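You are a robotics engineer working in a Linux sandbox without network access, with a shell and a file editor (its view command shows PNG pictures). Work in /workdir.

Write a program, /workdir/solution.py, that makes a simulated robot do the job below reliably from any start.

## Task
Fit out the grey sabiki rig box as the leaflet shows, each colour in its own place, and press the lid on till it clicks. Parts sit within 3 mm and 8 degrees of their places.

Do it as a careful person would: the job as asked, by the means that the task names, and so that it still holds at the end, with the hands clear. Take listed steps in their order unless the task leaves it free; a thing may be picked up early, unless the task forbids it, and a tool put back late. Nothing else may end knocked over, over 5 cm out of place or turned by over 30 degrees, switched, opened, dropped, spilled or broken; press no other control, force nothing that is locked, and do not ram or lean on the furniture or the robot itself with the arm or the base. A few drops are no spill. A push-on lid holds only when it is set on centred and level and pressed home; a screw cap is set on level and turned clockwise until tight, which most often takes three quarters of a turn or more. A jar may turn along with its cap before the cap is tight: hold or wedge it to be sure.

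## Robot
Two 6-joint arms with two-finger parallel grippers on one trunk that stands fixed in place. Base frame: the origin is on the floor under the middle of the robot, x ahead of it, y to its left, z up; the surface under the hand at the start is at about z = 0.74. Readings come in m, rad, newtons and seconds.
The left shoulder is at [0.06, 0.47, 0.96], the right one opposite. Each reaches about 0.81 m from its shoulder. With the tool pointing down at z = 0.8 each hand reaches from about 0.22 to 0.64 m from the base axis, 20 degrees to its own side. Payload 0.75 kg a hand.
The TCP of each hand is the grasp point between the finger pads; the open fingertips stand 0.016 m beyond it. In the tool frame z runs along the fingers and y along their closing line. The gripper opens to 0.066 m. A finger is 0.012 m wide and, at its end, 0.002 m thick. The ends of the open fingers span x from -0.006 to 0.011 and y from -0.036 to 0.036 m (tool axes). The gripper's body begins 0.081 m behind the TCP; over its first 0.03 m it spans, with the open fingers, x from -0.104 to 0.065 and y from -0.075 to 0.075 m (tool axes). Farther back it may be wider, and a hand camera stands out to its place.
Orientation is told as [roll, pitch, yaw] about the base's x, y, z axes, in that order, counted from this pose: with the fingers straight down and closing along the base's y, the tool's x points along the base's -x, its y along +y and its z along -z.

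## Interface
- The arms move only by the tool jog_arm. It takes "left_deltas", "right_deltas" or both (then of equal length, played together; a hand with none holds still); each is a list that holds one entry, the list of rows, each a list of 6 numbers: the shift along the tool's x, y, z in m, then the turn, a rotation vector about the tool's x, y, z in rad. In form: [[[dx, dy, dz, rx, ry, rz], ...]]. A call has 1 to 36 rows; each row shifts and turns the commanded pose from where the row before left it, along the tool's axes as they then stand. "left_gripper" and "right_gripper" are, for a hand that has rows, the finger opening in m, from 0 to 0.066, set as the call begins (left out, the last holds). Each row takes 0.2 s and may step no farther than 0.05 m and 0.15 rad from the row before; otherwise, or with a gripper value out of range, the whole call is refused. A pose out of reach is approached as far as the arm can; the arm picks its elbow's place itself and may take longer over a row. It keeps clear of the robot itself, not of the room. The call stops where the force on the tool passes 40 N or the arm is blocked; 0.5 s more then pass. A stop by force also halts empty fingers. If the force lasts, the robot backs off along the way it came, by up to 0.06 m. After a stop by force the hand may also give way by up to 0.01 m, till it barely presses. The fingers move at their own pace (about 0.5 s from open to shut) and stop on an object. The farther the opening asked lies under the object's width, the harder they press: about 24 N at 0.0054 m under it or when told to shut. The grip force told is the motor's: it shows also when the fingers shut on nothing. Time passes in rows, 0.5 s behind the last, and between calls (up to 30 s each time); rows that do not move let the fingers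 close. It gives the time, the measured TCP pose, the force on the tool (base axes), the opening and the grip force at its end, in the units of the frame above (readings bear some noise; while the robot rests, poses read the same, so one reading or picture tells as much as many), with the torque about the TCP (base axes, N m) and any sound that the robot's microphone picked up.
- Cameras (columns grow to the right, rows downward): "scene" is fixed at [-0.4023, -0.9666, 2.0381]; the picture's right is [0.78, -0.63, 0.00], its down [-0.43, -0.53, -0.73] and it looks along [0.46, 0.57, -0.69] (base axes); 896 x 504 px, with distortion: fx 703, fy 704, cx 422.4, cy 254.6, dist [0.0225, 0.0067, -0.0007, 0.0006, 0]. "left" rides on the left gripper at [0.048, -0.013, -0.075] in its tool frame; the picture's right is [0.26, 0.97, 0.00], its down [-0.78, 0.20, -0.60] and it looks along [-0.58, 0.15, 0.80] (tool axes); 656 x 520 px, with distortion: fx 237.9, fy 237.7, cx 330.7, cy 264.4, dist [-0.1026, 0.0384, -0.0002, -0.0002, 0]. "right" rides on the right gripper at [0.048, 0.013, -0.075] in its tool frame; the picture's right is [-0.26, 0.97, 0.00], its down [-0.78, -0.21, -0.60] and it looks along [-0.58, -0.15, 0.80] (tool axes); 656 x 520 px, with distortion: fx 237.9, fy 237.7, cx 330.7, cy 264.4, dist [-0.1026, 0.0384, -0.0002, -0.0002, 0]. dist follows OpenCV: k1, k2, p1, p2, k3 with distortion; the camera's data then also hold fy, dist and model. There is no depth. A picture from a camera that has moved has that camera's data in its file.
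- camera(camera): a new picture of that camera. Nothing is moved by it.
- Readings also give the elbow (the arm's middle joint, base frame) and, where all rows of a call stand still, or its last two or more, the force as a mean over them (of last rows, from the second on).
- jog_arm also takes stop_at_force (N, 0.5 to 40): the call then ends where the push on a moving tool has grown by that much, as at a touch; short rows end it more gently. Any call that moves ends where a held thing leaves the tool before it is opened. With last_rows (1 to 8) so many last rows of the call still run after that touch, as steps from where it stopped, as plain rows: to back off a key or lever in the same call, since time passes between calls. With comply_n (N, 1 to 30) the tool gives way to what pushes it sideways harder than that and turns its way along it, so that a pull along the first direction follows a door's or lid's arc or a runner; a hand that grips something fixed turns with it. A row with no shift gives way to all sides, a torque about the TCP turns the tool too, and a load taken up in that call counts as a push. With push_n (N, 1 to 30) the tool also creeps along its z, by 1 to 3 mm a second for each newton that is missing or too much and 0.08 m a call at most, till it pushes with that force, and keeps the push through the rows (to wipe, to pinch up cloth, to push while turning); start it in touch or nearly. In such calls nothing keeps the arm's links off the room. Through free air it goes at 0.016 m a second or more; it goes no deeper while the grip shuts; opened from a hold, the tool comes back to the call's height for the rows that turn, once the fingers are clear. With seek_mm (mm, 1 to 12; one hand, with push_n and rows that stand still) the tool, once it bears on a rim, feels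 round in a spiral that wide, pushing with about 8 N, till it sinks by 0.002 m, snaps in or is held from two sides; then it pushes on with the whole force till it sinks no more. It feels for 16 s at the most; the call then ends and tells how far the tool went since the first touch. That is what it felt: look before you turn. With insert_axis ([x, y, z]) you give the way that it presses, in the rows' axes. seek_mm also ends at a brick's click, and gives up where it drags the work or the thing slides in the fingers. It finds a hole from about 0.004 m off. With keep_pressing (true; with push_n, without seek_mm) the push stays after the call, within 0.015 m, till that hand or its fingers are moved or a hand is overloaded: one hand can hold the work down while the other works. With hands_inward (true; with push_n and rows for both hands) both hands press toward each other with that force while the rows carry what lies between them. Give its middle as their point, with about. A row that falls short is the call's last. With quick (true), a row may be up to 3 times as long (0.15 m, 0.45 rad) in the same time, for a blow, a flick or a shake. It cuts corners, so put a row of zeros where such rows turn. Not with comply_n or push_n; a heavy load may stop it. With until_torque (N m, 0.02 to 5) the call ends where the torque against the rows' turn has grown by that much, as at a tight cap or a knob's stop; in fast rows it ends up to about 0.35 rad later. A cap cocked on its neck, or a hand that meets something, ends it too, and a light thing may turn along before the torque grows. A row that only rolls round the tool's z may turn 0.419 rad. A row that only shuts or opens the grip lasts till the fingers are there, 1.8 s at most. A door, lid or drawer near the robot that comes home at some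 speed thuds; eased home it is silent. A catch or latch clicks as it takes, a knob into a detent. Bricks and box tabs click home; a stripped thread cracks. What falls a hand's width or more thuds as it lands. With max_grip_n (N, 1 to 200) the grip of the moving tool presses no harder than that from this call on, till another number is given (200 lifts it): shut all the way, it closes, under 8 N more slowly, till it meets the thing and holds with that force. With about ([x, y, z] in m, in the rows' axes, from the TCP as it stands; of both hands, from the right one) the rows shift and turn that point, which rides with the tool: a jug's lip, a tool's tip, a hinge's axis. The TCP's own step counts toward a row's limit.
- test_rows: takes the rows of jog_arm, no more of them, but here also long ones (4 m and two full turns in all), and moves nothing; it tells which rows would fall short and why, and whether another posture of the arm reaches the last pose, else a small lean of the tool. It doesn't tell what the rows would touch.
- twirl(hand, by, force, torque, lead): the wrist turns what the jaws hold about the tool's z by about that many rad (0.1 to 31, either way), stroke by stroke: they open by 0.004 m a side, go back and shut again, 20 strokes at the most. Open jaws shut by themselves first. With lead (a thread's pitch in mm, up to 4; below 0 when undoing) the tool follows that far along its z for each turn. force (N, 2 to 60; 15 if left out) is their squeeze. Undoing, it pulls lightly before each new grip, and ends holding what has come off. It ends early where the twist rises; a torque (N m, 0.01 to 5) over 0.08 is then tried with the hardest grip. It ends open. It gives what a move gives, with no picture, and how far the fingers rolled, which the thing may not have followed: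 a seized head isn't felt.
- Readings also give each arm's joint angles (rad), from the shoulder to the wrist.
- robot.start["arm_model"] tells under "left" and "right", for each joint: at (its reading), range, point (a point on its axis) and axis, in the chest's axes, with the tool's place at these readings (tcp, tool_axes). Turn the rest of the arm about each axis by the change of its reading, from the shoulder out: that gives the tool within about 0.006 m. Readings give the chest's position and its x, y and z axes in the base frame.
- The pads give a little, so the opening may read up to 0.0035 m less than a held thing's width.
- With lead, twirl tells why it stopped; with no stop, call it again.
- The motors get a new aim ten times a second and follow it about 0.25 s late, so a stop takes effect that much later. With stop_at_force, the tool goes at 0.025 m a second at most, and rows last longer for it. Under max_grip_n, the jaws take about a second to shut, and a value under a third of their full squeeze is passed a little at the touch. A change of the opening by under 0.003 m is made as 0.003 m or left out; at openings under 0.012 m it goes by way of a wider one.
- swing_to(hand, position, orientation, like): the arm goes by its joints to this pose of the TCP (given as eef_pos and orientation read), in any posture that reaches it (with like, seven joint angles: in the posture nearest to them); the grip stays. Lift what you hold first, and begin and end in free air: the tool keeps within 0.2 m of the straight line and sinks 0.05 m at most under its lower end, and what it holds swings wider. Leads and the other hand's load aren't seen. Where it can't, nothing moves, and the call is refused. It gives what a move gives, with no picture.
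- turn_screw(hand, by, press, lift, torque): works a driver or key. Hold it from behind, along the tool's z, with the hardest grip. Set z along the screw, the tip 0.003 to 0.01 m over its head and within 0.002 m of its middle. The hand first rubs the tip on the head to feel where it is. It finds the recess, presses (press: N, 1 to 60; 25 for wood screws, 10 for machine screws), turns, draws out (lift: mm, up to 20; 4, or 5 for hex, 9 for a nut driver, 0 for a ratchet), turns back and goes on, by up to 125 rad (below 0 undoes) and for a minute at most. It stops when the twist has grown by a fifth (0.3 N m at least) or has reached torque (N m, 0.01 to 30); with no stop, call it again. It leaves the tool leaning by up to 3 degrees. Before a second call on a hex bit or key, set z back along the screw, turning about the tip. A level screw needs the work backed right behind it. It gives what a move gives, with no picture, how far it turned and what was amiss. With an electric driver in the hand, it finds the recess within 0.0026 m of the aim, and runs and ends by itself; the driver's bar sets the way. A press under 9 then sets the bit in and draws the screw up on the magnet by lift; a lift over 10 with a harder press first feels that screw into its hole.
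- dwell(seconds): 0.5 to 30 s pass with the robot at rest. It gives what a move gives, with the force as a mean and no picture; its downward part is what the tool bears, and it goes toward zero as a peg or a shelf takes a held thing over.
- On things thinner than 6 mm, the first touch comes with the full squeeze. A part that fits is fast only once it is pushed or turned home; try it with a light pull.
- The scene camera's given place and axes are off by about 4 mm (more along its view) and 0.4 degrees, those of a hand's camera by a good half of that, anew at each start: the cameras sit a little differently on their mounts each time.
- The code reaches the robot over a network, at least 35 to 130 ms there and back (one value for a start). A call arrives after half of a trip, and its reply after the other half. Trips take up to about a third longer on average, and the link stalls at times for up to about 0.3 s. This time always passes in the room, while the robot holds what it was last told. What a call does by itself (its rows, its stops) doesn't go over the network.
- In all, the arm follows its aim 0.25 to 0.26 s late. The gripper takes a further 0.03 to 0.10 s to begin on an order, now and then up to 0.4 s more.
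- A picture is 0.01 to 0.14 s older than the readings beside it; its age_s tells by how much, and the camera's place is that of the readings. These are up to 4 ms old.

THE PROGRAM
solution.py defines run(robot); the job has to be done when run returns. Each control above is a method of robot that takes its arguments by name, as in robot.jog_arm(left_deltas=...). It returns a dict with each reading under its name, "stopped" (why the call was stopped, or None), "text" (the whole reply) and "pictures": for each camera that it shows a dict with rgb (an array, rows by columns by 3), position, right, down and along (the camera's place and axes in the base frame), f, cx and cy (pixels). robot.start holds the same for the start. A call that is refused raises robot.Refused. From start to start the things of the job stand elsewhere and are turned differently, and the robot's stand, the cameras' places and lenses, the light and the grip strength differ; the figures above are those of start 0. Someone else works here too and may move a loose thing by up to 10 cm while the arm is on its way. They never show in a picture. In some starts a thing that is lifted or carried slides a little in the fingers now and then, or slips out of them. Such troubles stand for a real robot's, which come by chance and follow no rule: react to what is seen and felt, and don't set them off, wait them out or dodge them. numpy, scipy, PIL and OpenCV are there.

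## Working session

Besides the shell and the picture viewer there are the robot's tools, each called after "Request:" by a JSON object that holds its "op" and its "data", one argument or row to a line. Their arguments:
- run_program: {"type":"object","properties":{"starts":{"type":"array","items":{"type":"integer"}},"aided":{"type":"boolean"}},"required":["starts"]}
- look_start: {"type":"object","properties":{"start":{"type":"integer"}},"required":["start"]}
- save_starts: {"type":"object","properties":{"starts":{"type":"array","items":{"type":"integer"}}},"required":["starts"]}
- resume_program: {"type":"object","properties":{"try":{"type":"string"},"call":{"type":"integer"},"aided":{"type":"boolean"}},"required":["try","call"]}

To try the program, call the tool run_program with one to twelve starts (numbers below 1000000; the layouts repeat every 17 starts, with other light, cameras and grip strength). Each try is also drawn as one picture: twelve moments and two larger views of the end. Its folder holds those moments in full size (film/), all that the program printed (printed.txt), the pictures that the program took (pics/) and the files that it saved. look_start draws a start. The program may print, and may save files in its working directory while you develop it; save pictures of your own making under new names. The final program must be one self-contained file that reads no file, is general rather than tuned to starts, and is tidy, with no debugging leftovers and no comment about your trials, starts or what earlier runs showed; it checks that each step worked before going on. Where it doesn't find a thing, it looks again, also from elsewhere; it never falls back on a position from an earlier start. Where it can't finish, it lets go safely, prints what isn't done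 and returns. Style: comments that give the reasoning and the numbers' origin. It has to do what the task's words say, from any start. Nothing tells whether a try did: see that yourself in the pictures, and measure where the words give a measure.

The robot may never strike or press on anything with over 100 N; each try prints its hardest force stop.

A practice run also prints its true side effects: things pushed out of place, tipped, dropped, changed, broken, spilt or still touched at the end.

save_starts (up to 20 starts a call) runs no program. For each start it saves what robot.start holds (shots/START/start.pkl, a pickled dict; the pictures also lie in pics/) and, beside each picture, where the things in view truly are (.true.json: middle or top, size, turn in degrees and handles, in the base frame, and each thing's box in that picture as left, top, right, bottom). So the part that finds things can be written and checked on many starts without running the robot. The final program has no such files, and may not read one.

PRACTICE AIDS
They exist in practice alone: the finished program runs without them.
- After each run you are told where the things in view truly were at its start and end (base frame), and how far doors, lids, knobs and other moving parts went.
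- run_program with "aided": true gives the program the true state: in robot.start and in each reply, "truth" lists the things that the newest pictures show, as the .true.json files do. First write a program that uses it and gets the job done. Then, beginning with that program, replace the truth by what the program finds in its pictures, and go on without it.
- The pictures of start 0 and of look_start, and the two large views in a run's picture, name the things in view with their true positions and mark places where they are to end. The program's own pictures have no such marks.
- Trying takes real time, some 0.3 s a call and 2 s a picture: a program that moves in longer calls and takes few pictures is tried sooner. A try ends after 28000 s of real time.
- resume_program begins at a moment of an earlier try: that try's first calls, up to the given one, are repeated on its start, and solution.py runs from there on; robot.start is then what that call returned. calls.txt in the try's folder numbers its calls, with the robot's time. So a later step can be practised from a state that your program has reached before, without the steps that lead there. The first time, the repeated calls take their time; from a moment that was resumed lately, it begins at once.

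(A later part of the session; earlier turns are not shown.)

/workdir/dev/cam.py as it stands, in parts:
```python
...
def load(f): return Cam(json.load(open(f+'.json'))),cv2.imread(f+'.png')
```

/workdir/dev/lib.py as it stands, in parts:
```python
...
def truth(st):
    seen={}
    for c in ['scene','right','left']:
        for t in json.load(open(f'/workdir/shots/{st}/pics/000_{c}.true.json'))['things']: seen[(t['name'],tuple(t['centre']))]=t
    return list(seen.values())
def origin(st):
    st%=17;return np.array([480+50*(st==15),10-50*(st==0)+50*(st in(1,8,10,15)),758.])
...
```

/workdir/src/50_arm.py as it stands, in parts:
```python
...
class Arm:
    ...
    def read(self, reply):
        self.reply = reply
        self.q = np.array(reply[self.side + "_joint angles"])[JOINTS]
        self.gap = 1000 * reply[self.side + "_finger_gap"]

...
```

```bash
cd /workdir; cat src/50_arm.py src/60_plan.py
```

```text
# ------------------------------------------------------------------ the arms

JOINTS = [0, 1, 3, 4, 5, 6]         # the third of the seven readings belongs to no joint


def about(axis, angles):
    """Rotation matrices about a coordinate axis (0, 1, 2) for an array of angles."""
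    i, j = (axis + 1) % 3, (axis + 2) % 3
    result = np.zeros(np.shape(angles) + (3, 3))
    result[..., axis, axis] = 1
    result[..., i, i] = result[..., j, j] = np.cos(angles)
    result[..., j, i], result[..., i, j] = np.sin(angles), -np.sin(angles)
    return result


class Linkage:
    """The arm as its readings take it to be: waist, shoulder, elbow and a three-axis wrist."""

    def __init__(self, start, side):
        model = start["arm_model"][side]
        shoulder, elbow, wrist, tcp = 1000 * np.array([model["point"][i] for i in (1, 3, 5)] + [model["tcp"]])
        self.shoulder = shoulder + 1000 * np.array(start["chest position"])
        self.upper, self.fore, self.hand = np.linalg.norm([elbow - shoulder, wrist - elbow, tcp - wrist], axis=1)
        self.sense = np.sign(model["axis"][0][2])       # the left arm's rolling joints count the other way
        outward = about(2, self.sense * model["at"][0])[:, 0]
        self.crank = np.arctan2((elbow - shoulder) @ outward, (elbow - shoulder)[2]) - model["at"][1]
        self.limits = np.array(model["range"])[JOINTS].T

    def forward(self, q):
        q = np.moveaxis(q, -1, 0)
        waist = about(2, self.sense * q[0])
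        forearm = waist @ about(1, q[1] + q[2])
        axes = forearm @ about(2, self.sense * q[3]) @ about(1, q[4]) @ about(2, self.sense * q[5])
        result = np.tile(np.eye(4), q.shape[1:] + (1, 1))
        result[..., :3, :3] = axes
        result[..., :3, 3] = (self.shoulder + self.upper * (waist @ about(1, q[1] + self.crank))[..., 2]
                              + self.fore * forearm[..., 2] + self.hand * axes[..., 2])
        return result

    def joints(self, tools):
        """Joint angles with the elbow up; for a pose out of reach, those with the elbow nearly straight."""
        x, y, z = np.moveaxis(tools[..., :3, 3] - self.hand * tools[..., :3, 2] - self.shoulder, -1, 0)
        bend = np.arccos(((x * x + y * y + z * z - self.upper ** 2 - self.fore ** 2)
                          / (2 * self.upper * self.fore)).clip(-1, 0.985))
        waist = np.arctan2(y, x)
        lift = np.arctan2(np.hypot(x, y), z) - np.arctan2(self.fore * np.sin(bend), self.upper + self.fore * np.cos(bend))
        m = np.swapaxes(about(2, waist) @ about(1, lift + bend), -1, -2) @ tools[..., :3, :3]
        return np.stack([self.sense * waist, lift - self.crank, bend + self.crank,
                         self.sense * np.arctan2(m[..., 1, 2], m[..., 0, 2]), np.arccos(m[..., 2, 2].clip(-1, 1)),
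                         self.sense * np.arctan2(m[..., 2, 1], -m[..., 2, 0])], -1)


class Calibration:
    """Where the hand truly is in kit axes for given joint readings, learnt from the pictures.

    A Kalman filter holds 18 errors: of the arm's footing, of each joint's zero and of the hand on the wrist.
    """

    ENCODER = 0.45e-3       # rad; the joints read in steps of 1.5 mrad
    DRIFT = 0.25e-3         # rad per picture, for what the 18 errors do not explain

    def __init__(self, links, kit_in_base, q):
        self.links = links
        self.footing = inverse(kit_in_base) @ pose(links.shoulder)
        self.errors, self.cov = np.zeros(18), np.zeros((18, 18))
        # The hand is degrees off in its bearing but only millimetres in its place, so at a usual
        # posture the errors cancel, except for the 12 mm to which the scene camera finds the kit.
        cancel = np.eye(18)
        cancel[:3, 3:] = -self._linear(q)[0][:3, 3:]
        root = cancel * np.r_[[12.0] * 3, [0.015] * 3, [0.04] * 6, [3.0] * 3, [0.01] * 3]
        self.cov = self.doubt = root @ root.T

    def _ends(self, errors):
        return nudged(self.footing, errors[:6]) @ pose(-self.links.shoulder), nudged(np.eye(4), errors[12:])

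    def tool(self, q, errors=None):
        errors = self.errors if errors is None else errors
        foot, tip = self._ends(errors)
        return foot @ self.links.forward(q + errors[6:12]) @ tip

    def joints(self, tools):
        foot, tip = self._ends(self.errors)
        return self.links.joints(inverse(foot) @ tools @ inverse(tip)) - self.errors[6:12]

    def _linear(self, q):
        """The tool's derivatives by the errors, and the covariance of its pose."""
        now = self.tool(q)
        slopes = np.array([difference(self.tool(q, self.errors + 1e-5 * e), now) for e in np.eye(18)]).T / 1e-5
        by_joints = slopes[:, 6:12]
        return slopes, slopes @ self.cov @ slopes.T + self.ENCODER ** 2 * by_joints @ by_joints.T + spread(0.15, 0.03)

    def spread(self, q):
        return self._linear(q)[1]

    def learn(self, q, match):
        """Take over a match that was made with spread(q) as its prior."""
        slopes, prior = self._linear(q)
        gain = self.cov @ slopes.T @ np.linalg.inv(prior)
        aim = nudged(self.tool(q), slopes @ gain @ difference(match.pose, self.tool(q)))
        self.errors = self.errors + gain @ difference(match.pose, self.tool(q))
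        self.errors = self.errors + gain @ difference(aim, self.tool(q))        # what the linear step left over
        self.cov = self.cov - gain @ (prior - match.cov) @ gain.T
        self.cov[6:12, 6:12] += self.DRIFT ** 2 * np.eye(6)

    def loosen(self, share):
        self.cov = self.cov + share ** 2 * self.doubt


def finger_shape(side):
    """A finger in tool axes with its tip on y = 0, from its outline in the hand's camera.

    Only its outer part is plain enough to be matched; the rest just hides what lies behind it.
    """
    def ring(z, x0, x1, y0, y1):
        return [(x0, side * y0, z), (x1, side * y0, z), (x1, side * y1, z), (x0, side * y1, z)]

    waist = ring(-18, -13.3, 15.6, 3.2, 15.6)
    return Shape([Solid([ring(15.7, -1.2, 8.8, 0, 1.1), waist], (0, 0, 0)),
                  Solid([waist, ring(-52, -26, 23, 6.5, 31)], (0, 0, 0), drawn=False),
                  Solid([ring(-38, -20, 19, 5.5, 26), ring(-50, -26, 28, 6, 33), ring(-85, -26, 28, 6, 33)],
                        (0, 0, 0), drawn=False)])


FINGERS = {side: finger_shape(side) for side in (-1, 1)}
WIDE_OPEN = 66.0
TOOL_DOWN = np.diag([-1.0, 1.0, -1.0])


def eased(count):
    """Shares of a way that start and end gently."""
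    share = np.arange(1, count + 1) / count
    return (share + share ** 2 * (3 - 2 * share)) / 2


class Arm:
    """One arm, moved in kit axes in spite of its soft, sticky joints.

    A joint rests anywhere within PLAY of its command plus a sag, and when it moves it trails by PLAY.
    So commands lead by that much. PLAY is from step tests; the sag is learnt anew at each move.
    """

    PLAY = 1e-3 * np.array([3.5, 17, 9, 1, 4.5, 3])
    LEAST_TURN = 0.012      # rad; the arm does not follow a smaller change of its commanded bearing

    def __init__(self, robot, side):
        self.robot, self.side = robot, side
        self.links = Linkage(robot.start, side)
        self.calibration = None
        self.sag = 1e-3 * np.array([0, 9, -3, 5, 4, 0])
        self.read(robot.start)
        self.aim = self.links.forward(self.q - self.sag)        # the commanded pose, in the base frame
        told = pose(1000 * np.array(robot.start[side + "_eef_pos"]),
                    Rotation.from_euler("xyz", robot.start[side + "_orientation"]).as_matrix() @ TOOL_DOWN)
        self.mount = inverse(told) @ View(robot.start["pictures"][side]).told
        self.load = None        # the part in the fingers
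        self.in_hand = None     # its pose in tool axes

    def read(self, reply):
        self.reply = reply
        self.q = np.array(reply[self.side + "_joint angles"])[JOINTS]
        self.gap = 1000 * reply[self.side + "_finger_gap"]

    @property
    def tool(self):
        return self.calibration.tool(self.q)

    def fingers(self, tool):
        return [Body(shape, tool @ pose(side * self.gap / 2 * Y)) for side, shape in FINGERS.items()]

    def swing(self, q):
        """Go to a posture by an absolute command, after which the commanded pose is known for sure."""
        aim = self.links.forward(q)
        angles = Rotation.from_matrix(aim[:3, :3] @ TOOL_DOWN).as_euler("xyz")
        self.read(self.robot.swing_to(hand=self.side, position=(aim[:3, 3] / 1000).tolist(),
                                      orientation=angles.tolist(), like=np.insert(q, 2, 0).tolist()))
        self.aim = aim

    def send(self, aims, opening=None, **options):
        """Command these poses one after the other. Returns why the arm stopped short, or None."""
        rows, before = [], self.aim
        for aim in aims:
            way = difference(aim, before)
            count = int(max(np.linalg.norm(way[:3]) / 49, np.linalg.norm(way[3:]) / 0.147)) + 1
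            for _ in range(count):
                rows.append(np.r_[way[:3] @ before[:3, :3] / 1000, way[3:] @ before[:3, :3]] / count)
                before = nudged(before, way / count)
        if opening is not None:
            options[self.side + "_gripper"] = float(np.clip(opening, 0, WIDE_OPEN)) / 1000
        for first in range(0, len(rows), 36):
            self.read(self.robot.jog_arm(**{self.side + "_deltas": [np.array(rows[first:first + 36]).tolist()]}, **options))
            if self.reply["stopped"]:
                self.aim = self.links.forward(self.q - self.sag)
                return self.reply["stopped"]
        self.aim = before
        return None

    def _leading(self, goal, now, command):
        """The joint command that brings the joints from now to the goal."""
        return np.where(np.abs(goal - now) < 0.4e-3, command, goal - self.sag + self.PLAY * np.sign(goal - now))

    def _learn_sag(self, before, last_way):
        lag = self.q - self.links.joints(self.aim)
        moved = (np.abs(self.q - before) > 2.5e-3) & (last_way * (self.q - before) > 0)
        sag = np.where(moved, lag + self.PLAY * np.sign(last_way), self.sag.clip(lag - self.PLAY, lag + self.PLAY))
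        self.sag += 0.7 * (sag - self.sag)

    def follow(self, tools, **options):
        """Go through these tool poses in free air, one a row."""
        before = now = self.q
        command, aims, way = self.links.joints(self.aim), [], np.zeros(6)
        for goal in self.calibration.joints(np.array(tools)):
            command = self._leading(goal, now, command)
            aims.append(self.links.forward(command))
            moving = np.abs(goal - now) >= 0.4e-3
            way, now = np.where(moving, goal - now, way), np.where(moving, goal, now)
        stopped = self.send(aims + aims[-1:], **options)
        if not stopped:
            self._learn_sag(before, way)
        return stopped

    def _aim_for(self, goal, point, now, aim):
        """The command that brings a point (tool axes) where the goal has it, and the joints expected of it."""
        command = self.links.joints(aim)
        wanted = self.calibration.joints(goal)
        full = self.links.forward(self._leading(wanted, now, command))
        if np.linalg.norm(difference(full, aim)[3:]) > self.LEAST_TURN:
            return full, wanted
        # The bearing has to stay as commanded, so the first three joints make up for what the wrist does.
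        target = carry(goal, point)
        for _ in range(5):
            free = self.links.forward(self._leading(self.calibration.joints(goal), now, command))
            shifted = pose(free[:3, 3] + self.links.hand * (aim[:3, 2] - free[:3, 2]), aim[:3, :3])
            middle = self.links.joints(shifted) + self.sag
            expected = now.clip(middle - self.PLAY, middle + self.PLAY)
            goal = pose(target - carry(self.calibration.tool(expected), point)) @ goal
        return shifted, expected

    def shift(self, goal, point=PAD, pace=8.0, touching=False, **options):
        """A short straight move, at about 'pace' mm a row."""
        before, way = self.q, difference(goal, self.tool)
        final, expected = self._aim_for(goal, point, before, self.aim)
        count = int(max(np.linalg.norm(way[:3]) / pace, np.linalg.norm(way[3:]) / 0.1)) + 1
        # Joints that turn round first take up their play; that is done at once, the rest evenly.
        first = self._leading(before + 0.45e-3 * np.sign(expected - before) * (np.abs(expected - before) > 1e-3),
                              before, self.links.joints(self.aim))
        rest = difference(self.links.forward(first), final)
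        if np.array_equal(final[:3, :3], self.aim[:3, :3]):
            rest = np.r_[rest[:3] + self.links.hand * (final - self.links.forward(first))[:3, 2], 0, 0, 0]
        aims = [nudged(final, (1 - share) * rest) for share in np.arange(1, count + 1) / count]
        stopped = self.send(aims + [final], **options)
        if not stopped and not touching:
            self._learn_sag(before, expected - before)
        return stopped

    def miss(self, goal, points):
        """The farthest that any of the points (tool axes) lies from where the goal has it: sideways, and in height."""
        off = carry(self.tool, points) - carry(goal, points)
        return np.linalg.norm(off[:, :2], axis=1).max(), np.abs(off[:, 2]).max()

    def settle(self, goal, points, within, tries=5):
        """Correct the pose by the joint readings till the points lie within so many mm of their goals."""
        for _ in range(tries):
            sideways, height = self.miss(goal, points)
            if sideways <= within and height <= within + 0.8:
                return True
            self.shift(goal, points.mean(0))
        return self.miss(goal, points)[0] <= within

    def set_fingers(self, opening, **options):
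        self.send([self.aim] * 2, opening, **options)


# ------------------------------------------------------------------ room for the hand

class Terrain:
    """The height of whatever stands on the table, on a grid of 1 mm in kit axes."""

    CORNER, SIZE = np.array([-320, -600]), (720, 1200)

    def __init__(self, bodies, base=None):
        self.heights = np.full(self.SIZE, TABLE_Z, np.float32) if base is None else base.heights.copy()
        self._grown = {}
        for body in bodies:
            for solid in body.shape.solids:
                self._add(solid, body.pose)

    def _add(self, solid, where):
        corners = carry(where, solid.corners)[:, :2] - self.CORNER
        low, high = np.floor(corners.min(0)).clip(0, self.SIZE).astype(int), np.ceil(corners.max(0) + 1).clip(0, self.SIZE).astype(int)
        x, y = np.ogrid[low[0]:high[0], low[1]:high[1]]
        normals = solid.normals @ where[:3, :3].T
        offsets = solid.offsets + normals @ where[:3, 3] - normals[:, :2] @ self.CORNER
        top, bottom = np.full((x.size, y.size), np.inf), np.full((x.size, y.size), -np.inf)
        for (a, b, c), offset in zip(normals, offsets):
            # Steep faces are pushed out by a third of a cell, so that thin plates leave no gaps.
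            limit = (offset + 0.3 * np.hypot(a, b) - a * x - b * y) / (c if abs(c) > 1e-6 else 1e-6)
            top, bottom = (top, np.maximum(bottom, limit)) if c < -1e-6 else (np.minimum(top, limit), bottom)
        patch = self.heights[low[0]:high[0], low[1]:high[1]]
        patch[:] = np.where(top > bottom, np.maximum(patch, top), patch)

    def grown(self, margin):
        if margin not in self._grown:
            offsets = np.arange(-int(margin), int(margin) + 1)
            disc = (np.hypot(*np.meshgrid(offsets, offsets)) <= margin).astype(np.uint8)
            self._grown[margin] = cv2.dilate(self.heights, disc)
        return self._grown[margin]

    def under(self, points, margin):
        """The greatest height within the margin of each point."""
        cells = np.rint(points[..., :2] - self.CORNER).astype(np.int32)
        return self.grown(margin)[cells[..., 0].clip(0, self.SIZE[0] - 1), cells[..., 1].clip(0, self.SIZE[1] - 1)]

    def room(self, poses, points, margin):
        """For each pose, how far the points that it carries stay above the terrain."""
        placed = points.astype(np.float32) @ np.swapaxes(poses[:, :3, :3], 1, 2).astype(np.float32) + poses[:, None, :3, 3].astype(np.float32)
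        return (placed[..., 2] - self.under(placed, margin)).min(1)


def finger_points(opening, width):
    """Points on both fingers when open, and on their tips when shut on this width."""
    points = []
    for back in (0, 2.5, 5, 8, 12, 17, 23, 30, 38, 47, 57, 68):
        xs = np.linspace(-1.2 - 0.36 * back, 8.8 + 0.2 * back + 6 * (back > 55), 4 + int(back > 10) + int(back > 25))
        points += [(x, opening / 2 + 1.1 + 0.43 * back, 15.7 - back) for x in xs]
        points += [(x, width / 2 + 0.1 * back + 0.5, 15.7 - back) for x in xs[[0, -1]]]
    return np.vstack([points, np.multiply(points, [1, -1, 1])])


def body_points():
    """Points on the gripper's body, within the robot's data and as the scene camera shows it.

    The fingers' rail is wide but shallow; the camera stands out in front and a narrow housing behind.
    """
    points = [(x, y, z) for x, z in ((-32, -111), (-32, -81), (-16, -81), (0, -81), (16, -81), (32, -81), (32, -111))
              for y in np.linspace(-75, 75, 11)]
    points += [(x, y, z) for x, z in ((42, -74), (58, -66), (68, -76), (68, -95)) for y in np.linspace(-28, 28, 5)]
    points += [(x, y, z) for x, z in ((-62, -110), (-76, -104), (-90, -98), (-104, -92), (-110, -104), (-116, -118))
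               for y in np.linspace(-24, 24, 4)]
    points += [(60 * np.cos(a), 60 * np.sin(a), z) for a in np.arange(12) * np.pi / 6 for z in (-150, -200, -240)]
    return np.array(points)


BODY_POINTS = body_points()

# From roomy to tight: the gap at each side of the part, the gap around the fingers, and a cost.
FITS = ((7, 5, 0), (5, 3.5, 0.1), (3.5, 2.5, 0.3), (2.5, 1.5, 0.7), (2, 0.9, 1.5))
TRAVEL_Z = 72       # above all that stands on the board; the lid's handle is the highest at 62


def opening_for(width, gap):
    return min(max(width + 2 * gap, 13), WIDE_OPEN)     # the fingers reach less than 12 mm only by a detour


def posture_cost(arm, tools):
    q = arm.calibration.joints(tools)
    low, high = arm.links.limits
    allowed = ((q > low + 0.12) & (q < high - 0.12)).all(1) & (q[:, 2] > 0.55) & (q[:, 4] > 0.3)
    # Near a straight elbow or wrist, small moves of the hand need large ones of the joints.
    cost = 4 * (0.9 - q[:, 2]).clip(0) ** 2 + 4 * (0.6 - q[:, 4]).clip(0) ** 2 + 0.02 * np.abs(q[:, 5])
    return np.where(allowed, cost, np.inf)


def rate(arm, terrain, tools, width, spare=0):
    """The cost of having the hand at each of these poses around a part, and the opening to use there."""
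    cost = posture_cost(arm, tools) + 0.5 * (np.arccos(-tools[:, 2, 2].clip(-1, 1)) / (45 * DEG)) ** 2
    cost += 1.5 * (tools[:, 2, :3] @ arm.mount[:3, 2] + 0.75).clip(0) ** 2      # a camera that looks down sees best
    opening = np.zeros(len(tools))
    rows = np.flatnonzero(np.isfinite(cost))
    overhead = tools[rows].copy()
    overhead[:, 2, 3] = TRAVEL_Z + 55
    room = terrain.room(tools[rows], BODY_POINTS, 9)
    cost[rows] += np.where((room > 3) & np.isfinite(posture_cost(arm, overhead)), (1 - room / 20).clip(0) ** 2, np.inf)
    rows = np.flatnonzero(np.isfinite(cost))
    for gap, margin, price in FITS:
        lifted = raised(np.eye(4), spare) @ tools[rows]
        fits = terrain.room(lifted, finger_points(opening_for(width, gap), width), margin) > 0.8
        cost[rows[fits]] += price
        opening[rows[fits]] = opening_for(width, gap)
        rows = rows[~fits]
    cost[rows] = np.inf
    return cost, opening


def rate_grips(arm, terrain, part, poses, spare=0):
    """The cost of each of the part's grips (columns) at each of its poses (rows)."""
    cost = np.full((len(poses), len(part.grips)), np.inf)
    ups = poses[:, 2, :3]
    # The hand comes straight down, so the fingers have to close about level, and it leans 60 degrees at most.
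    fair = (ups @ part.grips[:, :3, 2].T < -0.49) & (np.abs(ups @ part.grips[:, :3, 1].T) < 0.3) & part.clear_grips
    for width in np.unique(part.widths):
        rows, columns = np.nonzero(fair & (part.widths == width))
        if len(rows):
            tools = poses[rows] @ part.grips[columns]
            keys = np.rint(tools[:, :3].reshape(-1, 12) * np.tile([200, 200, 200, 5], 3) + 0.123) @ np.sqrt(np.arange(2, 14) + 0.37)
            _, firsts, copies = np.unique(keys, return_index=True, return_inverse=True)
            cost[rows, columns] = rate(arm, terrain, tools[firsts], width, spare)[0][copies] + part.grip_costs[columns] / 2
    return cost


def clear_grips(part):
    """Which grips keep the gripper's body 4 mm off the part itself."""
    points = BODY_POINTS @ np.swapaxes(part.grips[:, :3, :3], 1, 2) + part.grips[:, None, :3, 3]
    low, high = part.shape.corners.min(0) - 4, part.shape.corners.max(0) + 4
    near = ((points > low) & (points < high)).all(-1)
    inside = np.zeros_like(near)
    for solid in part.shape.solids:
        inside[near] |= (points[near] @ solid.normals.T - solid.offsets < 4).all(-1)
    return ~inside.any(1)


class Route:
    """The cheapest way of a part to its place: with one grip, or set down and taken anew up to twice."""

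    REGRIP = 2.0

    def __init__(self, part, arms, terrain):
        self.part, self.arms, self.terrain = part, arms, terrain
        self.berths = [part.berth.at(where) for where in part.place @ part.twins]
        # A part from a holder keeps the bearing that it has there, which is the leaflet's.
        self.to_go = np.where(np.arange(len(self.berths)) > 0, 0.4 * bool(part.homes), 0.0)
        self.finals = len(self.berths)
        self.placing = self._rate(self.berths, part.spare)
        self.widened = False

    def _rate(self, berths, spare):
        poses = np.array([berth.pose for berth in berths])
        return np.array([rate_grips(arm, self.terrain, self.part, poses, spare) for arm in self.arms])

    def _free_spots(self):
        """The four roomiest spots on the bare board."""
        bare = cv2.distanceTransform((np.abs(self.terrain.heights) < 0.5).astype(np.uint8), cv2.DIST_L2, 5)
        for _ in range(4):
            cell = np.unravel_index(bare.argmax(), bare.shape)
            yield np.r_[cell + Terrain.CORNER, 0], bare[cell]
            cv2.circle(bare, (int(cell[1]), int(cell[0])), 80, 0, -1)

    def _add_stops(self):
        part, stops = self.part, []
        for berth in part.relays:
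            if self.terrain.under(berth.pose[:3, 3], 0) < berth.pose[2, 3] - 8:     # no other part sits there
                stops += [berth.at(where) for where in berth.pose @ part.twins]
        if not part.relays or part.host is not None:
            for spot_at, room in self._free_spots():
                stops += [Berth(pose(spot_at) @ spin @ rest, 0) for rest in part.rests() for spin in spins(Z, 24)
                          if np.linalg.norm((rest[:3, :3] @ part.half)[:2]) + 5 < room]
        self.widened = True
        if not stops:
            return
        costs = self._rate(stops, 0)
        self.berths += stops
        self.placing = np.concatenate([self.placing, costs], 1)
        self.to_go = np.r_[self.to_go, np.full(len(stops), np.inf)]
        for _ in range(2):
            self.to_go[self.finals:] = self.REGRIP + (costs + self._onward()[:, None]).min((0, 2))

    def _onward(self):
        """For each arm and grip, the cost of all that follows the pick."""
        return (self.placing + self.to_go[:, None]).min(1)

    def pick(self, favoured=None):
        """The arm and the number of the grip to take the part with from where it is now, or None."""
        cost = self._rate([Berth(self.part.pose, 0)], 0)[:, 0]
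        if favoured is not None:
            cost[self.arms.index(favoured[0]), favoured[1]] -= 0.5
        if (cost + self._onward()).min() > self.REGRIP + 0.5 and not self.widened:
            self._add_stops()
        total = cost + self._onward()
        arm, grip = np.unravel_index(total.argmin(), total.shape)
        self.cost = total.min()
        return (self.arms[arm], grip) if np.isfinite(total.min()) else None

    def berth_for(self, arm, in_hand, width):
        """The berth to bring the part to as it sits in the hand, and whether that is its place; or None."""
        tools = np.array([berth.pose for berth in self.berths]) @ inverse(in_hand)
        total = self.to_go.copy()
        for rows, spare in ((slice(self.finals), self.part.spare), (slice(self.finals, None), 0)):
            total[rows] += rate(arm, self.terrain, tools[rows], width, spare)[0]
        total[(tools[:, 2, 2] > -0.45) | (np.abs(tools[:, 2, 1]) > 0.3)] = np.inf
        if np.isfinite(total.min()):
            return self.berths[total.argmin()], total.argmin() < self.finals
        if not self.widened:
            self._add_stops()
            return self.berth_for(arm, in_hand, width)
        return None
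```

```bash
cd /workdir; cat src/70_find.py dev/lib.py tmp/t4.py tmp/t5.py tmp/t7.py tmp/explib.py
```

```text
# ------------------------------------------------------------------ finding things

def locate_kit(view, kit):
    """The kit's pose in the base frame from the scene camera, or None. The view is left in kit axes."""
    # It lies within the arms' reach on the table, whose top is at 740 mm, and faces the robot.
    seeds = [pose((450, y, 740 - TABLE_Z), rotation(Z * yaw * DEG)) for y in (0, -90, 90) for yaw in range(-30, 31, 10)]
    view.pose = view.told
    best = max((align(view, [Body(kit.shape, seed)], [], seed, spread((60, 60, 5), (0.3, 0.3, 4))) for seed in seeds),
               key=lambda match: match.score)
    view.pose = inverse(best.pose) @ view.told
    if fit_camera(view, [kit], [], np.eye(4), spread(6, 0.5)).score < 0.25:
        return None
    return view.told @ inverse(view.pose)


def locate_easel(view, kit):
    """The leaflet's easel, which stands somewhere behind the board, or None."""
    shape = easel_shape()
    best = max((fit_body(view, Body(shape, pose((165, y, TABLE_Z + 1))), [kit], spread((25, 40, 0.5), (0.1, 0.3, 6)))
                for y in (-120, -40, 40, 120)), key=lambda match: match.score)
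    return Body(shape, best.pose) if best.score > 0.35 else None


class Tints:
    """Tells how much the pixels of a view look like a colour, in the light that the known bodies are seen in."""

    PITCH = 6       # px between the rays that sample the known bodies

    def __init__(self, view, bodies):
        self.view = view
        columns, rows = (np.arange(self.PITCH // 2, size, self.PITCH) for size in view.size)
        pixels = np.stack(np.meshgrid(columns, rows), -1)
        _, colour, owner = cast(bodies, view.eye, view.rays(pixels.reshape(-1, 2)))
        seen = view.colours(pixels.reshape(-1, 2))
        plain = (owner == 0) & (colour.sum(1) > 300)
        self.gain = np.median(seen[plain] / colour[plain], 0) if plain.sum() > 30 else np.ones(3)
        self.logs = np.log(cv2.GaussianBlur(view.rgb, (0, 0), 0.7) + DARK)
        self.expected = np.log(colour * self.gain + DARK).reshape(pixels.shape[:2] + (3,))

    def _likeness(self, logs, colour):
        ratio = logs - np.log(np.minimum(self.gain * colour, 255) + DARK).astype(np.float32)
        shade = ratio.mean(-1)
        tint = ((ratio - shade[..., None]) ** 2).sum(-1)
        # Shadows and side faces are darker by up to half; strong colours vary the most in their tint.
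        width = 0.1 + 0.12 * np.log(colour + DARK).std()
        return 1 / (1 + tint / width ** 2 + ((shade + 0.2) / 0.45) ** 2) ** 1.5

    def like(self, colour):
        return self._likeness(self.logs, colour)

    def new(self, colour):
        """The likeness, played down where a known body of that colour is expected."""
        known = cv2.resize(self._likeness(self.expected, colour), tuple(self.view.size), interpolation=cv2.INTER_LINEAR)
        return self.like(colour) * (1 - 0.6 * known)


def probes(part):
    """Points (part axes) that should show each of its colours, and points around it that should not."""
    main = part.shape.solids[0]
    if part.axis is None:
        middle, half = main.centre, np.abs(main.corners - main.centre).max(0)
        outline = np.array(list(itertools.product((-1, 1), repeat=3)) + [-X, X, -Y, Y, -Z, Z], float)
    else:
        middle, half = np.zeros(3), part.half
        outline = np.array([level(a + 30 * z) + z * Z for z in (-1, 0, 1) for a in range(0, 360, 72)])
    groups = [(part.colour, 1.0, middle + outline * np.maximum(half - 2.5, 0.6 * half)),
              (part.colour, -0.5, middle + outline * (half + 7))]
    marks = [solid for solid in part.shape.solids if np.ptp(solid.corners[:, 2]) < 2]
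    if marks:
        groups.append((marks[0].colour, 1.0, np.array([mark.centre for mark in marks])))
    return groups


def colour_scores(tints, part, places, axes, maps):
    """How well the colours fit the part at each of many places, with these axes."""
    score = 0
    for (_, weight, points), image in zip(probes(part), maps):
        placed = places[:, None] + (points @ axes.T).astype(np.float32)
        pixels = tints.view.pixels(placed)
        score = score + weight * (lookup(image, pixels) * tints.view.shows(pixels, 0)).mean(1)
    return score


def colour_maps(tints, part):
    return [tints.new(colour) if weight > 0 else tints.like(colour) for colour, weight, _ in probes(part)]


def guesses(tints, part, terrain, count):
    """The likeliest few poses of a part that lies anywhere on the table, going by its colours."""
    view, maps = tints.view, colour_maps(tints, part)
    xs, ys = np.arange(-245, 260, 4.0), np.arange(-480, 480, 4.0)
    ground = np.stack(np.meshgrid(xs, ys, 0.0), -1).reshape(-1, 3)
    ground[:, 2] = terrain.under(ground, 2)
    ground = ground[(ground[:, 2] < 60) & ((ground - view.eye) @ view.pose[:3, 2] > 20)]
    found = []
    for rest in part.rests():
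        places = (ground + rest[:3, 3]).astype(np.float32)
        # First only the places whose middle has the right colour; for the rack, those near one of its holes.
        telling = cv2.dilate(maps[2], np.ones((9, 9))) * cv2.blur(maps[0], (9, 9)) if len(maps) > 2 else cv2.blur(maps[0], (3, 3))
        heart = view.pixels(places + rest[:3, :3] @ probes(part)[-1 if len(maps) > 2 else 0][2][:2 if len(maps) > 2 else None].mean(0) * (len(maps) < 3))
        places = places[np.argsort(-lookup(telling, heart) * view.shows(heart))[:1200]]
        upright_round = part.axis is not None and abs(rest[2, 2]) > 0.9
        for spin in spins(Z, 1 if upright_round else 36):
            axes = (spin @ rest)[:3, :3]
            score = colour_scores(tints, part, places, axes, maps)
            found += [(score[i], pose(places[i], axes)) for i in np.argsort(-score)[:12]]
    best = []
    for score, where in sorted(found, key=lambda item: -item[0]):
        rivals = [part.error(where, other) for other in best]
        if all(distance > 12 or angle > 25 for distance, angle in rivals) and sum(d < 25 for d, _ in rivals) < 4:
            best.append(where)
            if len(best) == count:
                break
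    return best


def resting(shift, yaw, lean=0.5, height=0.4):
    """The covariance of a part that stands on something level."""
    return spread((shift, shift, height), (lean, lean, yaw))


def search(view, tints, part, others, terrain, shun=()):
    """The best match for a part anywhere in the view, or None."""
    matches = [fit_body(view, Body(part.shape, where), others, resting(4, 8), shun)
               for where in guesses(tints, part, terrain, 8)]
    return max(matches, key=lambda match: match.score * min(match.count / 40, 1), default=None)


import os
os.environ['OMP_NUM_THREADS']='1';os.environ['OPENBLAS_NUM_THREADS']='1'
import sys,pickle,json,glob,time
for f in sorted(glob.glob('/workdir/src/*.py')): exec(compile(open(f).read(),f,'exec'))
np.set_printoptions(suppress=True,linewidth=200,precision=2)
def draw(view,edges,sc=2,g=0.7,im=None,col=(0,255,0)):
    if im is None: im=(cv2.resize(view.rgb[:,:,::-1]/255,None,fx=sc,fy=sc,interpolation=cv2.INTER_CUBIC).clip(0,1)**g*255).astype(np.uint8)
    for u in view.pixels(edges.points): 
        x,y=np.round((u+.5)*sc-.5).astype(int);im[max(y,0):y+min(sc,2),max(x,0):x+min(sc,2)]=col
    return im
def truth(st):
    seen={}
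    for c in ['scene','right','left']:
        for t in json.load(open(f'/workdir/shots/{st}/pics/000_{c}.true.json'))['things']: seen[(t['name'],tuple(t['centre']))]=t
    return list(seen.values())
def origin(st):
    st%=17;return np.array([480+50*(st==15),10-50*(st==0)+50*(st in(1,8,10,15)),758.])
def start(st): return pickle.load(open(f'/workdir/shots/{st}/start.pkl','rb'))
def sheet(ims,cols,out='/workdir/tmp/a.png'):
    h=max(i.shape[0] for i in ims);w=max(i.shape[1] for i in ims)
    ims=[cv2.copyMakeBorder(i,0,h-i.shape[0],0,w-i.shape[1],0) for i in ims]
    while len(ims)%cols: ims.append(np.zeros_like(ims[0]))
    cv2.imwrite(out,np.vstack([np.hstack(ims[i:i+cols]) for i in range(0,len(ims),cols)]))
exec(open('dev/lib.py').read())
ns={};exec(open('dev/util.py').read(),ns);exec(open('dev/model0.py').read(),ns);ns['D'].update(json.load(open('dev/D.json')));mount=ns['mount']
K=Body(kit_shape())
for st in (13,16):
  S=start(st);R=pickle.load(open(f'tmp/reg_005_start{st}.pkl','rb'));B=list(ns['parts'](truth(st),ns['D'],st).values())
  for h in(sys.argv[1:] or ('left','right')):
    L=Linkage(S,h);C=Calibration(L,pose(origin(st)+(8,-10,6)),np.array(S[h+'_joint angles'])[JOINTS])
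    for r in R:
        if r['h']!=h: continue
        q=np.array(r['r'][h+'_joint angles'])[JOINTS];v=View(r['r']['pictures'][h]);T=C.tool(q);v.pose=T@mount(h);P=C.spread(q);t=time.time()
        m=fit_camera(v,[K],B,T,P,ns['fingers'](T,r['r'][h+'_finger_gap']*1000));d=difference(m.pose,T);e=difference(m.pose,r['tool'])
        print(st,h[0],r['i'],'%.2f %.2f'%(m.score,r['score']),m.count,T[:3,3].round(),'pred',d[:3].round(1),(d[3:]/DEG).round(1),'sd',np.sqrt(np.diag(m.cov))[:3].round(2),'vs old %.1f'%np.linalg.norm(e[:3]),'chi %.1f'%np.sqrt(d@np.linalg.solve(P,d)/6),'%.1fs'%(time.time()-t))
        if m.score>.3: C.learn(q,m)
exec(open('dev/lib.py').read())
class Rob: pass
EAS={0:(160.7,11.5,-2.7),1:(146.5,75,-1),2:(160,-32,-6.7),3:(185.7,17.9,-12.6),4:(182,40.6,-1.5),5:(166.5,100.6,-3.6),6:(159.6,39,9),7:(159.4,73.7,-2),8:(161.7,-15.7,-2.7),9:(162,-57,0),10:(176,32,5),11:(145.8,74,3.9),12:(166,-32.7,-2.1),13:(148,-71,-3.9),14:(179,5,6.3),15:(158,-70,-7.8),16:(160.5,72.9,4.2)}
def true_pose(p,st,T):
    if p.name=='lid': return pose((-25,-255,23),rotation(Z*np.pi/2*(st==14)))
    if 'winder' in p.name: return p.homes[['yellow','blue','red','purple','green','orange','teal'].index(p.name.split()[0])].pose
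    if p.homes: return p.homes[0].pose
    t=[t for t in T if t['name']==p.name][0];c=np.array(t['centre'])*1000-origin(st);R=rotation(Z*(t['yaw']+90)*DEG)
    if t['tilt']>45: R=R@rotation(X*np.pi/2)
    return pose(c,R)
if __name__=='__main__':
  K=Body(kit_shape())
  for st in map(int,sys.argv[1:]):
    r=Rob();r.start=start(st);arms=[Arm(r,h) for h in('left','right')];T=truth(st)
    for a in arms: a.calibration=Calibration(a.links,pose(origin(st)),a.q)
    e=EAS[st];base=Terrain([K,Body(easel_shape(),pose((e[0],e[1],-17),rotation(Z*e[2]*DEG)))])
    P=[p for g in leaflet_steps() for p in g]
    for p in P: p.pose=true_pose(p,st,T);p.clear_grips=clear_grips(p)
    print('start',st)
    for p in P:
        t=time.time();s=''
        ter=Terrain([o for o in P if o is not p],base);R=Route(p,arms,ter)
        for leg in range(4):
            c=R.pick()
            if c is None: s+=' NONE';break
            a,g=c;T0=p.pose@p.grips[g];b,fin=R.berth_for(a,inverse(p.grips[g]),p.widths[g]);T1=b.pose@p.grips[g]
            d=lambda T,sp:'t%.0f%s e%.2f o%.0f'%(np.arccos(-T[2,2].clip(-1,1))/DEG,'u' if T[2,0]>0 else 'd',a.calibration.joints(T)[2],rate(a,ter,T[None],p.widths[g],sp)[1][0])
            s+=' | %s %.1f w%.0f c%.1f %s > %s'%(a.side[0],R.cost,p.widths[g],p.grip_costs[g],d(T0,0),d(T1,p.spare*fin))+('' if fin else str(b.pose[:3,3].round()));p.pose=b.pose
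            if fin: break
        p.pose=p.place
        print('  %-16s %.1fs'%(p.name,time.time()-t),s)
exec(open('dev/lib.py').read())
exec(open('tmp/t5.py').read().split('if __name__')[0].split('class Rob: pass')[1])
K=Body(kit_shape());SP=pickle.load(open('tmp/scene_poses.pkl','rb'));ims=[];out={}
for st in map(int,sys.argv[1:]):
    v=View(start(st)['pictures']['scene']);v.pose=SP[st];T=truth(st);t=time.time()
    E=locate_easel(v,K);P=[p for g in leaflet_steps() for p in g]
    fixed=[p for p in P if p.homes]
    for p in fixed: p.pose=true_pose(p,st,T)
    B=[K,E]+fixed;ter=Terrain(B);ti=Tints(v,B);print(st,'gain',ti.gain,'%.1f'%(time.time()-t));im=None
    for p in P:
        if p.homes: continue
        t=time.time();m=search(v,ti,p,B,ter);tp=true_pose(p,st,T)
        print('   %-16s %.2f %3d'%(p.name,m.score,m.count),m.pose[:3,3].round(),np.round(p.error(m.pose,tp),1),m.pose[:3,2].round(2),'%.1fs'%(time.time()-t));out[st,p.name]=m.pose
        im=draw(v,Edges(v,[Body(p.shape,m.pose)],B),2,im=im)
    u=v.pixels(np.array([-50,-130,0.]))*2;x,y=max(int(u[0])-300,0),max(int(u[1])-250,0);ims.append(im[y:y+500,x:x+600])
sheet(ims,3);pickle.dump(out,open('tmp/found.pkl','wb'))
import numpy as np
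from scipy.spatial.transform import Rotation as Rot
R0=np.diag([-1.,1,-1])
def rpy(o): return Rot.from_euler('xyz',o).as_matrix()@R0
def rot(v):
    v=np.asarray(v,float);a=np.linalg.norm(v)
    if a<1e-12: return np.eye(3)
    x,y,z=v/a;K=np.array([[0,-z,y],[z,0,-x],[-y,x,0]])
    return np.eye(3)+np.sin(a)*K+(1-np.cos(a))*K@K
def logr(R): return Rot.from_matrix(R).as_rotvec()
IDX=[0,1,3,4,5,6]
class Kin:
    def __init__(s,start,h):
        m=start['arm_model'][h];C=np.array(start['chest axes']).T;c=np.array(start['chest position'])
        s.q0=np.array(m['at'])[IDX];s.pt=np.array(m['point'])[IDX]@C.T+c;ax=np.array(m['axis'])[IDX]@C.T;s.ax=ax/np.linalg.norm(ax,axis=1)[:,None]
        s.tcp=C@m['tcp']+c;u,_,vt=np.linalg.svd(C@np.array(m['tool_axes']).T);s.R=u@vt;s.rng=np.array(m['range'])[IDX]
    def fk(s,q,jac=False):
        R=np.eye(3);t=np.zeros(3);A=[];P=[]
        for i in range(6):
            A.append(R@s.ax[i]);P.append(R@s.pt[i]+t)
            Q=rot(s.ax[i]*(q[i]-s.q0[i]));t=t+R@(s.pt[i]-Q@s.pt[i]);R=R@Q
        p=R@s.tcp+t
        if not jac: return p,R@s.R
        A=np.array(A);P=np.array(P)
        return p,R@s.R,np.vstack([np.cross(A,p-P).T,A.T]),A,P
    def ik(s,p,R,q):
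        q=np.array(q,float)
        for _ in range(100):
            a,B,J,_,_=s.fk(q,True);e=np.r_[p-a,logr(R@B.T)]
            if np.abs(e).max()<1e-6: break
            d=np.linalg.solve(J.T@J+1e-6*np.eye(6),J.T@e);q+=d*min(1,0.2/np.abs(d).max());q[2]=max(q[2],0.2)
        return q
import pickle,time
LOG=[]
class Arm:
    def __init__(s,robot,h):
        s.r=robot;s.h=h;s.p=np.array(robot.start[h+'_eef_pos']);s.R=rpy(robot.start[h+'_orientation'])
        s.sh=np.array([0.06,0.47 if h=='left' else -0.47,0.96]);s.k=Kin(robot.start,h);s.yaw=0
    def pose(s,p,yaw,tilt=0):
        p=np.array(p,float);u=p-s.sh;u[2]=0;u/=np.linalg.norm(u)
        while True:
            R=rot(np.cross(u,[0,0,1])*tilt)@rot([0,0,yaw])@R0
            if np.linalg.norm(p-0.2*R[:,2]-s.sh)<0.592: return R
            tilt+=0.02
    def at(s,p,yaw=0,tilt=0,**kw):
        if abs(yaw-s.yaw)>2.5: s.at((s.p+p)/2+[0,0,0.02],(yaw+s.yaw)/2,tilt,pic=False)
        s.yaw=yaw
        return s.go(p,s.pose(p,yaw,tilt),**kw)
    def go(s,p,R,step=0.04,pic=True,hold=0,grip=None,tag='',**kw):
        p=np.array(p,float)
        rv=logr(s.R.T@R)
        n=int(max(1,np.ceil(np.linalg.norm(p-s.p)/step),np.ceil(np.linalg.norm(rv)/0.14)))
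        rows=[];Rc=s.R
        for i in range(n):
            rows.append(list(Rc.T@(p-s.p)/n)+list(rv/n));Rc=Rc@rot(rv/n)
        rows+=[[0]*6]*hold
        if grip is not None: kw[s.h+'_gripper']=grip
        r=s.r.jog_arm(**{s.h+'_deltas':[rows]},**kw)
        s.p,s.R=p,R
        if pic: r['pictures']=s.r.camera(camera=s.h)['pictures']
        r['cmd']=(s.h,p,R);r['tag']=tag
        if r['stopped']: print(p,r['stopped'])
        LOG.append(r)
        return r
```

View /workdir/start0/pics/000_scene.png

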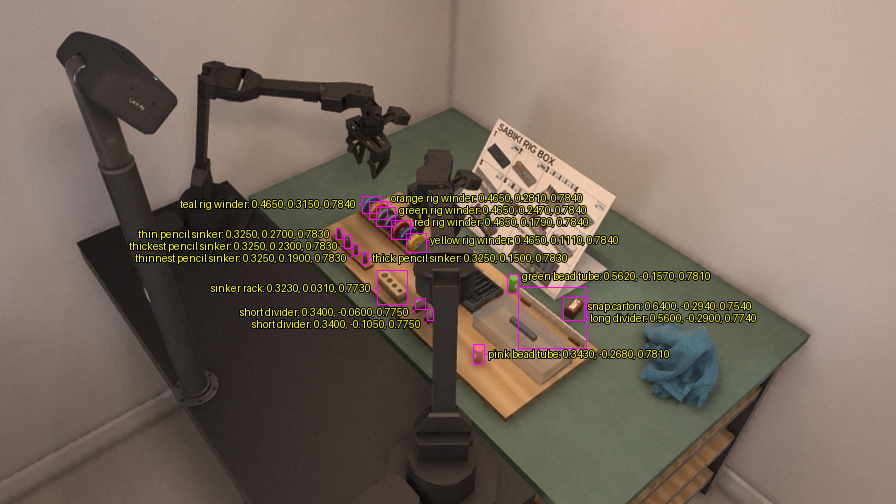

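```bash
cd /workdir; ls runs/005_start13/pics | head -80; ls runs/006_start13/pics | head -40; cat tmp/v.py; python3 - <<'E'
exec(open('dev/lib.py').read())
for st in (13,16):
    R=pickle.load(open(f'tmp/reg_005_start{st}.pkl','rb'))
    print(st,[(r['i'],r['h'][0],tuple(r['tool'][:3,3].round().astype(int).tolist())) for r in R])
E
```

```text
000_left.json
000_left.png
000_right.json
000_right.png
000_scene.json
000_scene.png
002_right.json
002_right.png
004_right.json
004_right.png
006_right.json
006_right.png
009_right.json
009_right.png
011_right.json
011_right.png
013_right.json
013_right.png
016_right.json
016_right.png
018_right.json
018_right.png
021_right.json
021_right.png
023_right.json
023_right.png
025_right.json
025_right.png
029_right.json
029_right.png
032_right.json
032_right.png
034_right.json
034_right.png
036_right.json
036_right.png
039_right.json
039_right.png
041_right.json
041_right.png
043_right.json
043_right.png
046_right.json
046_right.png
048_right.json
048_right.png
050_right.json
050_right.png
053_right.json
053_right.png
055_right.json
055_right.png
057_right.json
057_right.png
061_right.json
061_right.png
063_right.json
063_right.png
065_right.json
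065_right.png
068_right.json
068_right.png
070_right.json
070_right.png
072_right.json
072_right.png
076_left.json
076_left.png
078_left.json
078_left.png
080_left.json
080_left.png
083_left.json
083_left.png
087_left.json
087_left.png
089_left.json
089_left.png
091_left.json
091_left.png
000_left.json
000_left.png
000_right.json
000_right.png
000_scene.json
000_scene.png
008_right.json
008_right.png
014_right.json
014_right.png
021_right.json
021_right.png
031_right.json
031_right.png
041_right.json
041_right.png
050_right.json
050_right.png
061_right.json
061_right.png
070_right.json
070_right.png
080_right.json
080_right.png
090_right.json
090_right.png
098_right.json
098_right.png
105_right.json
105_right.png
113_right.json
113_right.png
119_right.json
119_right.png
127_right.json
127_right.png
134_right.json
134_right.png
142_right.json
142_right.png
import sys,cv2,numpy as np
# usage: v.py out scale cols files...
out,sc,cols=sys.argv[1],float(sys.argv[2]),int(sys.argv[3])
ims=[]
for f in sys.argv[4:]:
    crop=None
    if '@' in f: f,c=f.split('@');crop=list(map(int,c.split(',')))
    im=cv2.imread(f)
    if crop: im=im[crop[1]:crop[3],crop[0]:crop[2]]
    im=cv2.resize(im,None,fx=sc,fy=sc,interpolation=cv2.INTER_CUBIC if sc>1 else cv2.INTER_AREA)
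    cv2.putText(im,f.split('/')[-1][:-4],(5,18),0,0.55,(0,255,255),1,cv2.LINE_AA)
    ims.append(im)
h=max(i.shape[0] for i in ims);w=max(i.shape[1] for i in ims)
ims=[cv2.copyMakeBorder(i,0,h-i.shape[0],0,w-i.shape[1],0) for i in ims]
while len(ims)%cols: ims.append(np.zeros_like(ims[0]))
cv2.imwrite(out,np.vstack([np.hstack(ims[i:i+cols]) for i in range(0,len(ims),cols)]))
13 [(0, 'r', (-15, -82, 107)), (1, 'r', (14, -73, 87)), (2, 'r', (42, -61, 89)), (3, 'r', (10, -11, 90)), (4, 'r', (-16, -33, 82)), (5, 'r', (-25, -1, 89)), (6, 'r', (16, -32, 90)), (7, 'r', (-4, -90, 92)), (8, 'r', (-6, -52, 97)), (9, 'r', (-8, -100, 73)), (10, 'r', (-41, -61, 91)), (12, 'r', (-28, -51, 131)), (13, 'r', (-27, -11, 122)), (14, 'r', (-66, -50, 110)), (15, 'r', (-108, -59, 117)), (16, 'r', (-146, -46, 81)), (17, 'r', (-128, -29, 77)), (18, 'r', (-116, -161, 88)), (19, 'r', (-125, -250, 91)), (20, 'r', (-6, -243, 115)), (21, 'r', (36, -204, 125)), (22, 'r', (16, -272, 115)), (23, 'r', (75, -204, 105)), (24, 'r', (76, -305, 92)), (26, 'r', (-81, -301, 190)), (27, 'r', (-81, -301, 190)), (28, 'r', (-82, -302, 190)), (29, 'r', (-82, -302, 190)), (30, 'r', (-82, -302, 190)), (31, 'r', (-81, -303, 190)), (33, 'l', (-115, 251, 99)), (34, 'l', (-90, 234, 76)), (35, 'l', (-88, 291, 70)), (36, 'l', (-153, 212, 86)), (38, 'l', (-152, 292, 91)), (39, 'l', (-12, 294, 105)), (40, 'l', (21, 311, 106)), (41, 'l', (41, 192, 105)), (42, 'l', (-9, 190, 94)), (43, 'l', (0, 109, 104)), (44, 'l', (2, 20, 95)), (45, 'l', (-8, 53, 69)), (46, 'l', (54, 84, 85)), (47, 'l', (23, 95, 69)), (48, 'l', (-9, 98, 80)), (49, 'l', (-108, 75, 73)), (50, 'l', (-121, 96, 85)), (52, 'l', (-22, 75, 124)), (53, 'l', (-21, 25, 123)), (54, 'l', (-42, 243, 117)), (57, 'l', (-75, 287, 192)), (58, 'l', (-75, 287, 192)), (59, 'l',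 (-76, 287, 193)), (60, 'l', (-76, 287, 193)), (61, 'l', (-77, 287, 193)), (62, 'l', (-77, 287, 193))]
16 [(0, 'r', (-12, -91, 107)), (1, 'r', (17, -81, 87)), (2, 'r', (46, -69, 86)), (3, 'r', (14, -18, 85)), (4, 'r', (-13, -45, 78)), (5, 'r', (-20, -14, 86)), (6, 'r', (21, -44, 84)), (7, 'r', (1, -104, 92)), (8, 'r', (0, -58, 96)), (9, 'r', (-1, -107, 72)), (10, 'r', (-32, -69, 93)), (12, 'r', (-19, -62, 126)), (13, 'r', (-19, -23, 116)), (14, 'r', (-58, -64, 104)), (15, 'r', (-101, -74, 117)), (16, 'r', (-138, -62, 80)), (17, 'r', (-123, -41, 77)), (18, 'r', (-112, -171, 89)), (19, 'r', (-122, -259, 91)), (20, 'r', (-5, -250, 115)), (21, 'r', (38, -214, 126)), (22, 'r', (18, -276, 116)), (23, 'r', (77, -209, 106)), (24, 'r', (76, -310, 92)), (26, 'r', (-82, -306, 193)), (27, 'r', (-82, -306, 193)), (28, 'r', (-82, -307, 193)), (29, 'r', (-82, -308, 193)), (30, 'r', (-83, -308, 193)), (31, 'r', (-82, -310, 193)), (33, 'l', (-121, 249, 96)), (34, 'l', (-94, 231, 73)), (35, 'l', (-92, 290, 66)), (36, 'l', (-149, 211, 85)), (38, 'l', (-153, 287, 88)), (39, 'l', (-15, 286, 102)), (40, 'l', (17, 310, 102)), (41, 'l', (38, 188, 103)), (42, 'l', (-8, 189, 91)), (43, 'l', (1, 107, 102)), (44, 'l', (1, 18, 93)), (45, 'l', (-10, 50, 68)), (46, 'l', (49, 79, 82)), (47, 'l', (18, 89, 66)), (48, 'l', (-13, 89, 78)), (49, 'l', (-112, 70, 72)), (50, 'l', (-124, 87, 82)), (52, 'l', (-20, 65, 124)), (53, 'l', (-21, 14, 123)), (54, 'l', (-39, 234, 116)), (57, 'l', (-76, 289, 190)), (58, 'l', (-76, 290, 189)), (59, 'l', (-76, 290, 190)), (60, 'l', (-77, 290, 190)), (61, 'l', (-79, 289, 190)), (62, 'l', (-80, 289, 190))]
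```

```bash
cd /workdir; python3 - <<'E'
exec(open('dev/lib.py').read())
for st in range(17):
    T=truth(st);s=''
    for t in T:
        if any(k in t['name'] for k in('rack','carton','tube')):
            c=np.array(t['centre'])*1000-origin(st)
            s+=' | %s (%d,%d,%d) y%d t%d'%(t['name'][:5],*c,t['yaw'],t['tilt'])
    print(st,s)
print(truth(0)[0])
print(sorted(set(t['name'] for st in range(17) for t in truth(st))))
E
```

```text
0  | sinke (-157,71,15) y87 t0 | green (82,-117,23) y79 t0 | pink  (-137,-228,23) y-171 t0 | snap  (160,-254,-4) y102 t90
1  | sinke (-140,75,15) y-90 t0 | green (-162,-222,23) y-38 t0 | pink  (-108,-224,23) y-87 t0 | snap  (87,-104,24) y-113 t0
2  | sinke (-152,30,15) y-24 t0 | green (-160,-181,23) y0 t0 | pink  (93,50,23) y85 t0 | snap  (-112,-167,24) y12 t0
3  | sinke (-162,42,15) y171 t0 | green (135,-225,-7) y71 t90 | pink  (-92,-96,23) y53 t0 | snap  (-150,-124,24) y-69 t0
4  | sinke (-153,53,15) y-177 t0 | green (131,-268,5) y-140 t0 | pink  (130,-87,-7) y-72 t90 | snap  (-164,-251,24) y-24 t0
5  | sinke (-140,75,15) y-90 t0 | green (100,-19,23) y-176 t0 | pink  (-88,-56,23) y-4 t0 | snap  (-127,-189,24) y-116 t0
6  | sinke (-129,65,15) y-95 t0 | green (126,-235,5) y88 t0 | pink  (-122,-91,23) y178 t0 | snap  (-112,-213,24) y-64 t0
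7  | sinke (-92,10,15) y92 t0 | green (-163,-107,23) y-87 t0 | pink  (-123,-125,23) y-143 t0 | snap  (-129,-258,24) y-155 t0
8  | sinke (-140,75,15) y-90 t0 | green (-156,-188,23) y10 t0 | pink  (84,41,23) y34 t0 | snap  (-149,-143,24) y-105 t0
9  | sinke (-100,52,15) y-78 t0 | green (-130,-163,23) y69 t0 | pink  (-104,-230,23) y177 t0 | snap  (-95,-40,24) y-2 t0
10  | sinke (-158,74,15) y46 t0 | green (122,-268,5) y2 t0 | pink  (-85,-51,23) y103 t0 | snap  (-137,-176,24) y159 t0
11  | sinke (-161,43,15) y6 t0 | green (-145,-200,23) y-90 t0 | pink  (-128,-97,23) y-23 t0 | snap  (-128,-263,24) y-58 t0
12  | sinke (-99,49,15) y-68 t0 | green (-127,-234,23) y72 t0 | pink  (-108,-134,23) y-136 t0 | snap  (87,-57,24) y-13 t0
13  | sinke (-140,75,15) y-90 t0 | green (-116,-169,23) y25 t0 | pink  (-92,53,23) y-6 t0 | snap  (-115,-278,24) y59 t0
14  | sinke (-140,75,15) y-90 t0 | green (-145,-143,23) y31 t0 | pink  (-96,77,23) y61 t0 | snap  (-139,-97,24) y94 t0
15  | sinke (-140,75,15) y-90 t0 | green (-111,-153,23) y-19 t0 | pink  (-83,13,23) y91 t0 | snap  (-112,-205,24) y-167 t0
16  | sinke (-140,75,15) y-90 t0 | green (135,-154,-7) y100 t90 | pink  (-122,-118,23) y129 t0 | snap  (-124,-232,24) y-123 t0
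{'name': 'sinker rack', 'centre': [0.323, 0.031, 0.773], 'size': [0.092, 0.03, 0.03], 'yaw': 87.0, 'tilt': 0, 'foot_top_z': [0.758, 0.788], 'box': [-10, -95, 195, 56]}
['green bead tube', 'green rig winder', 'long divider', 'orange rig winder', 'pink bead tube', 'red rig winder', 'short divider', 'sinker rack', 'snap carton', 'teal rig winder', 'thick pencil sinker', 'thickest pencil sinker', 'thin pencil sinker', 'thinnest pencil sinker', 'yellow rig winder']
```

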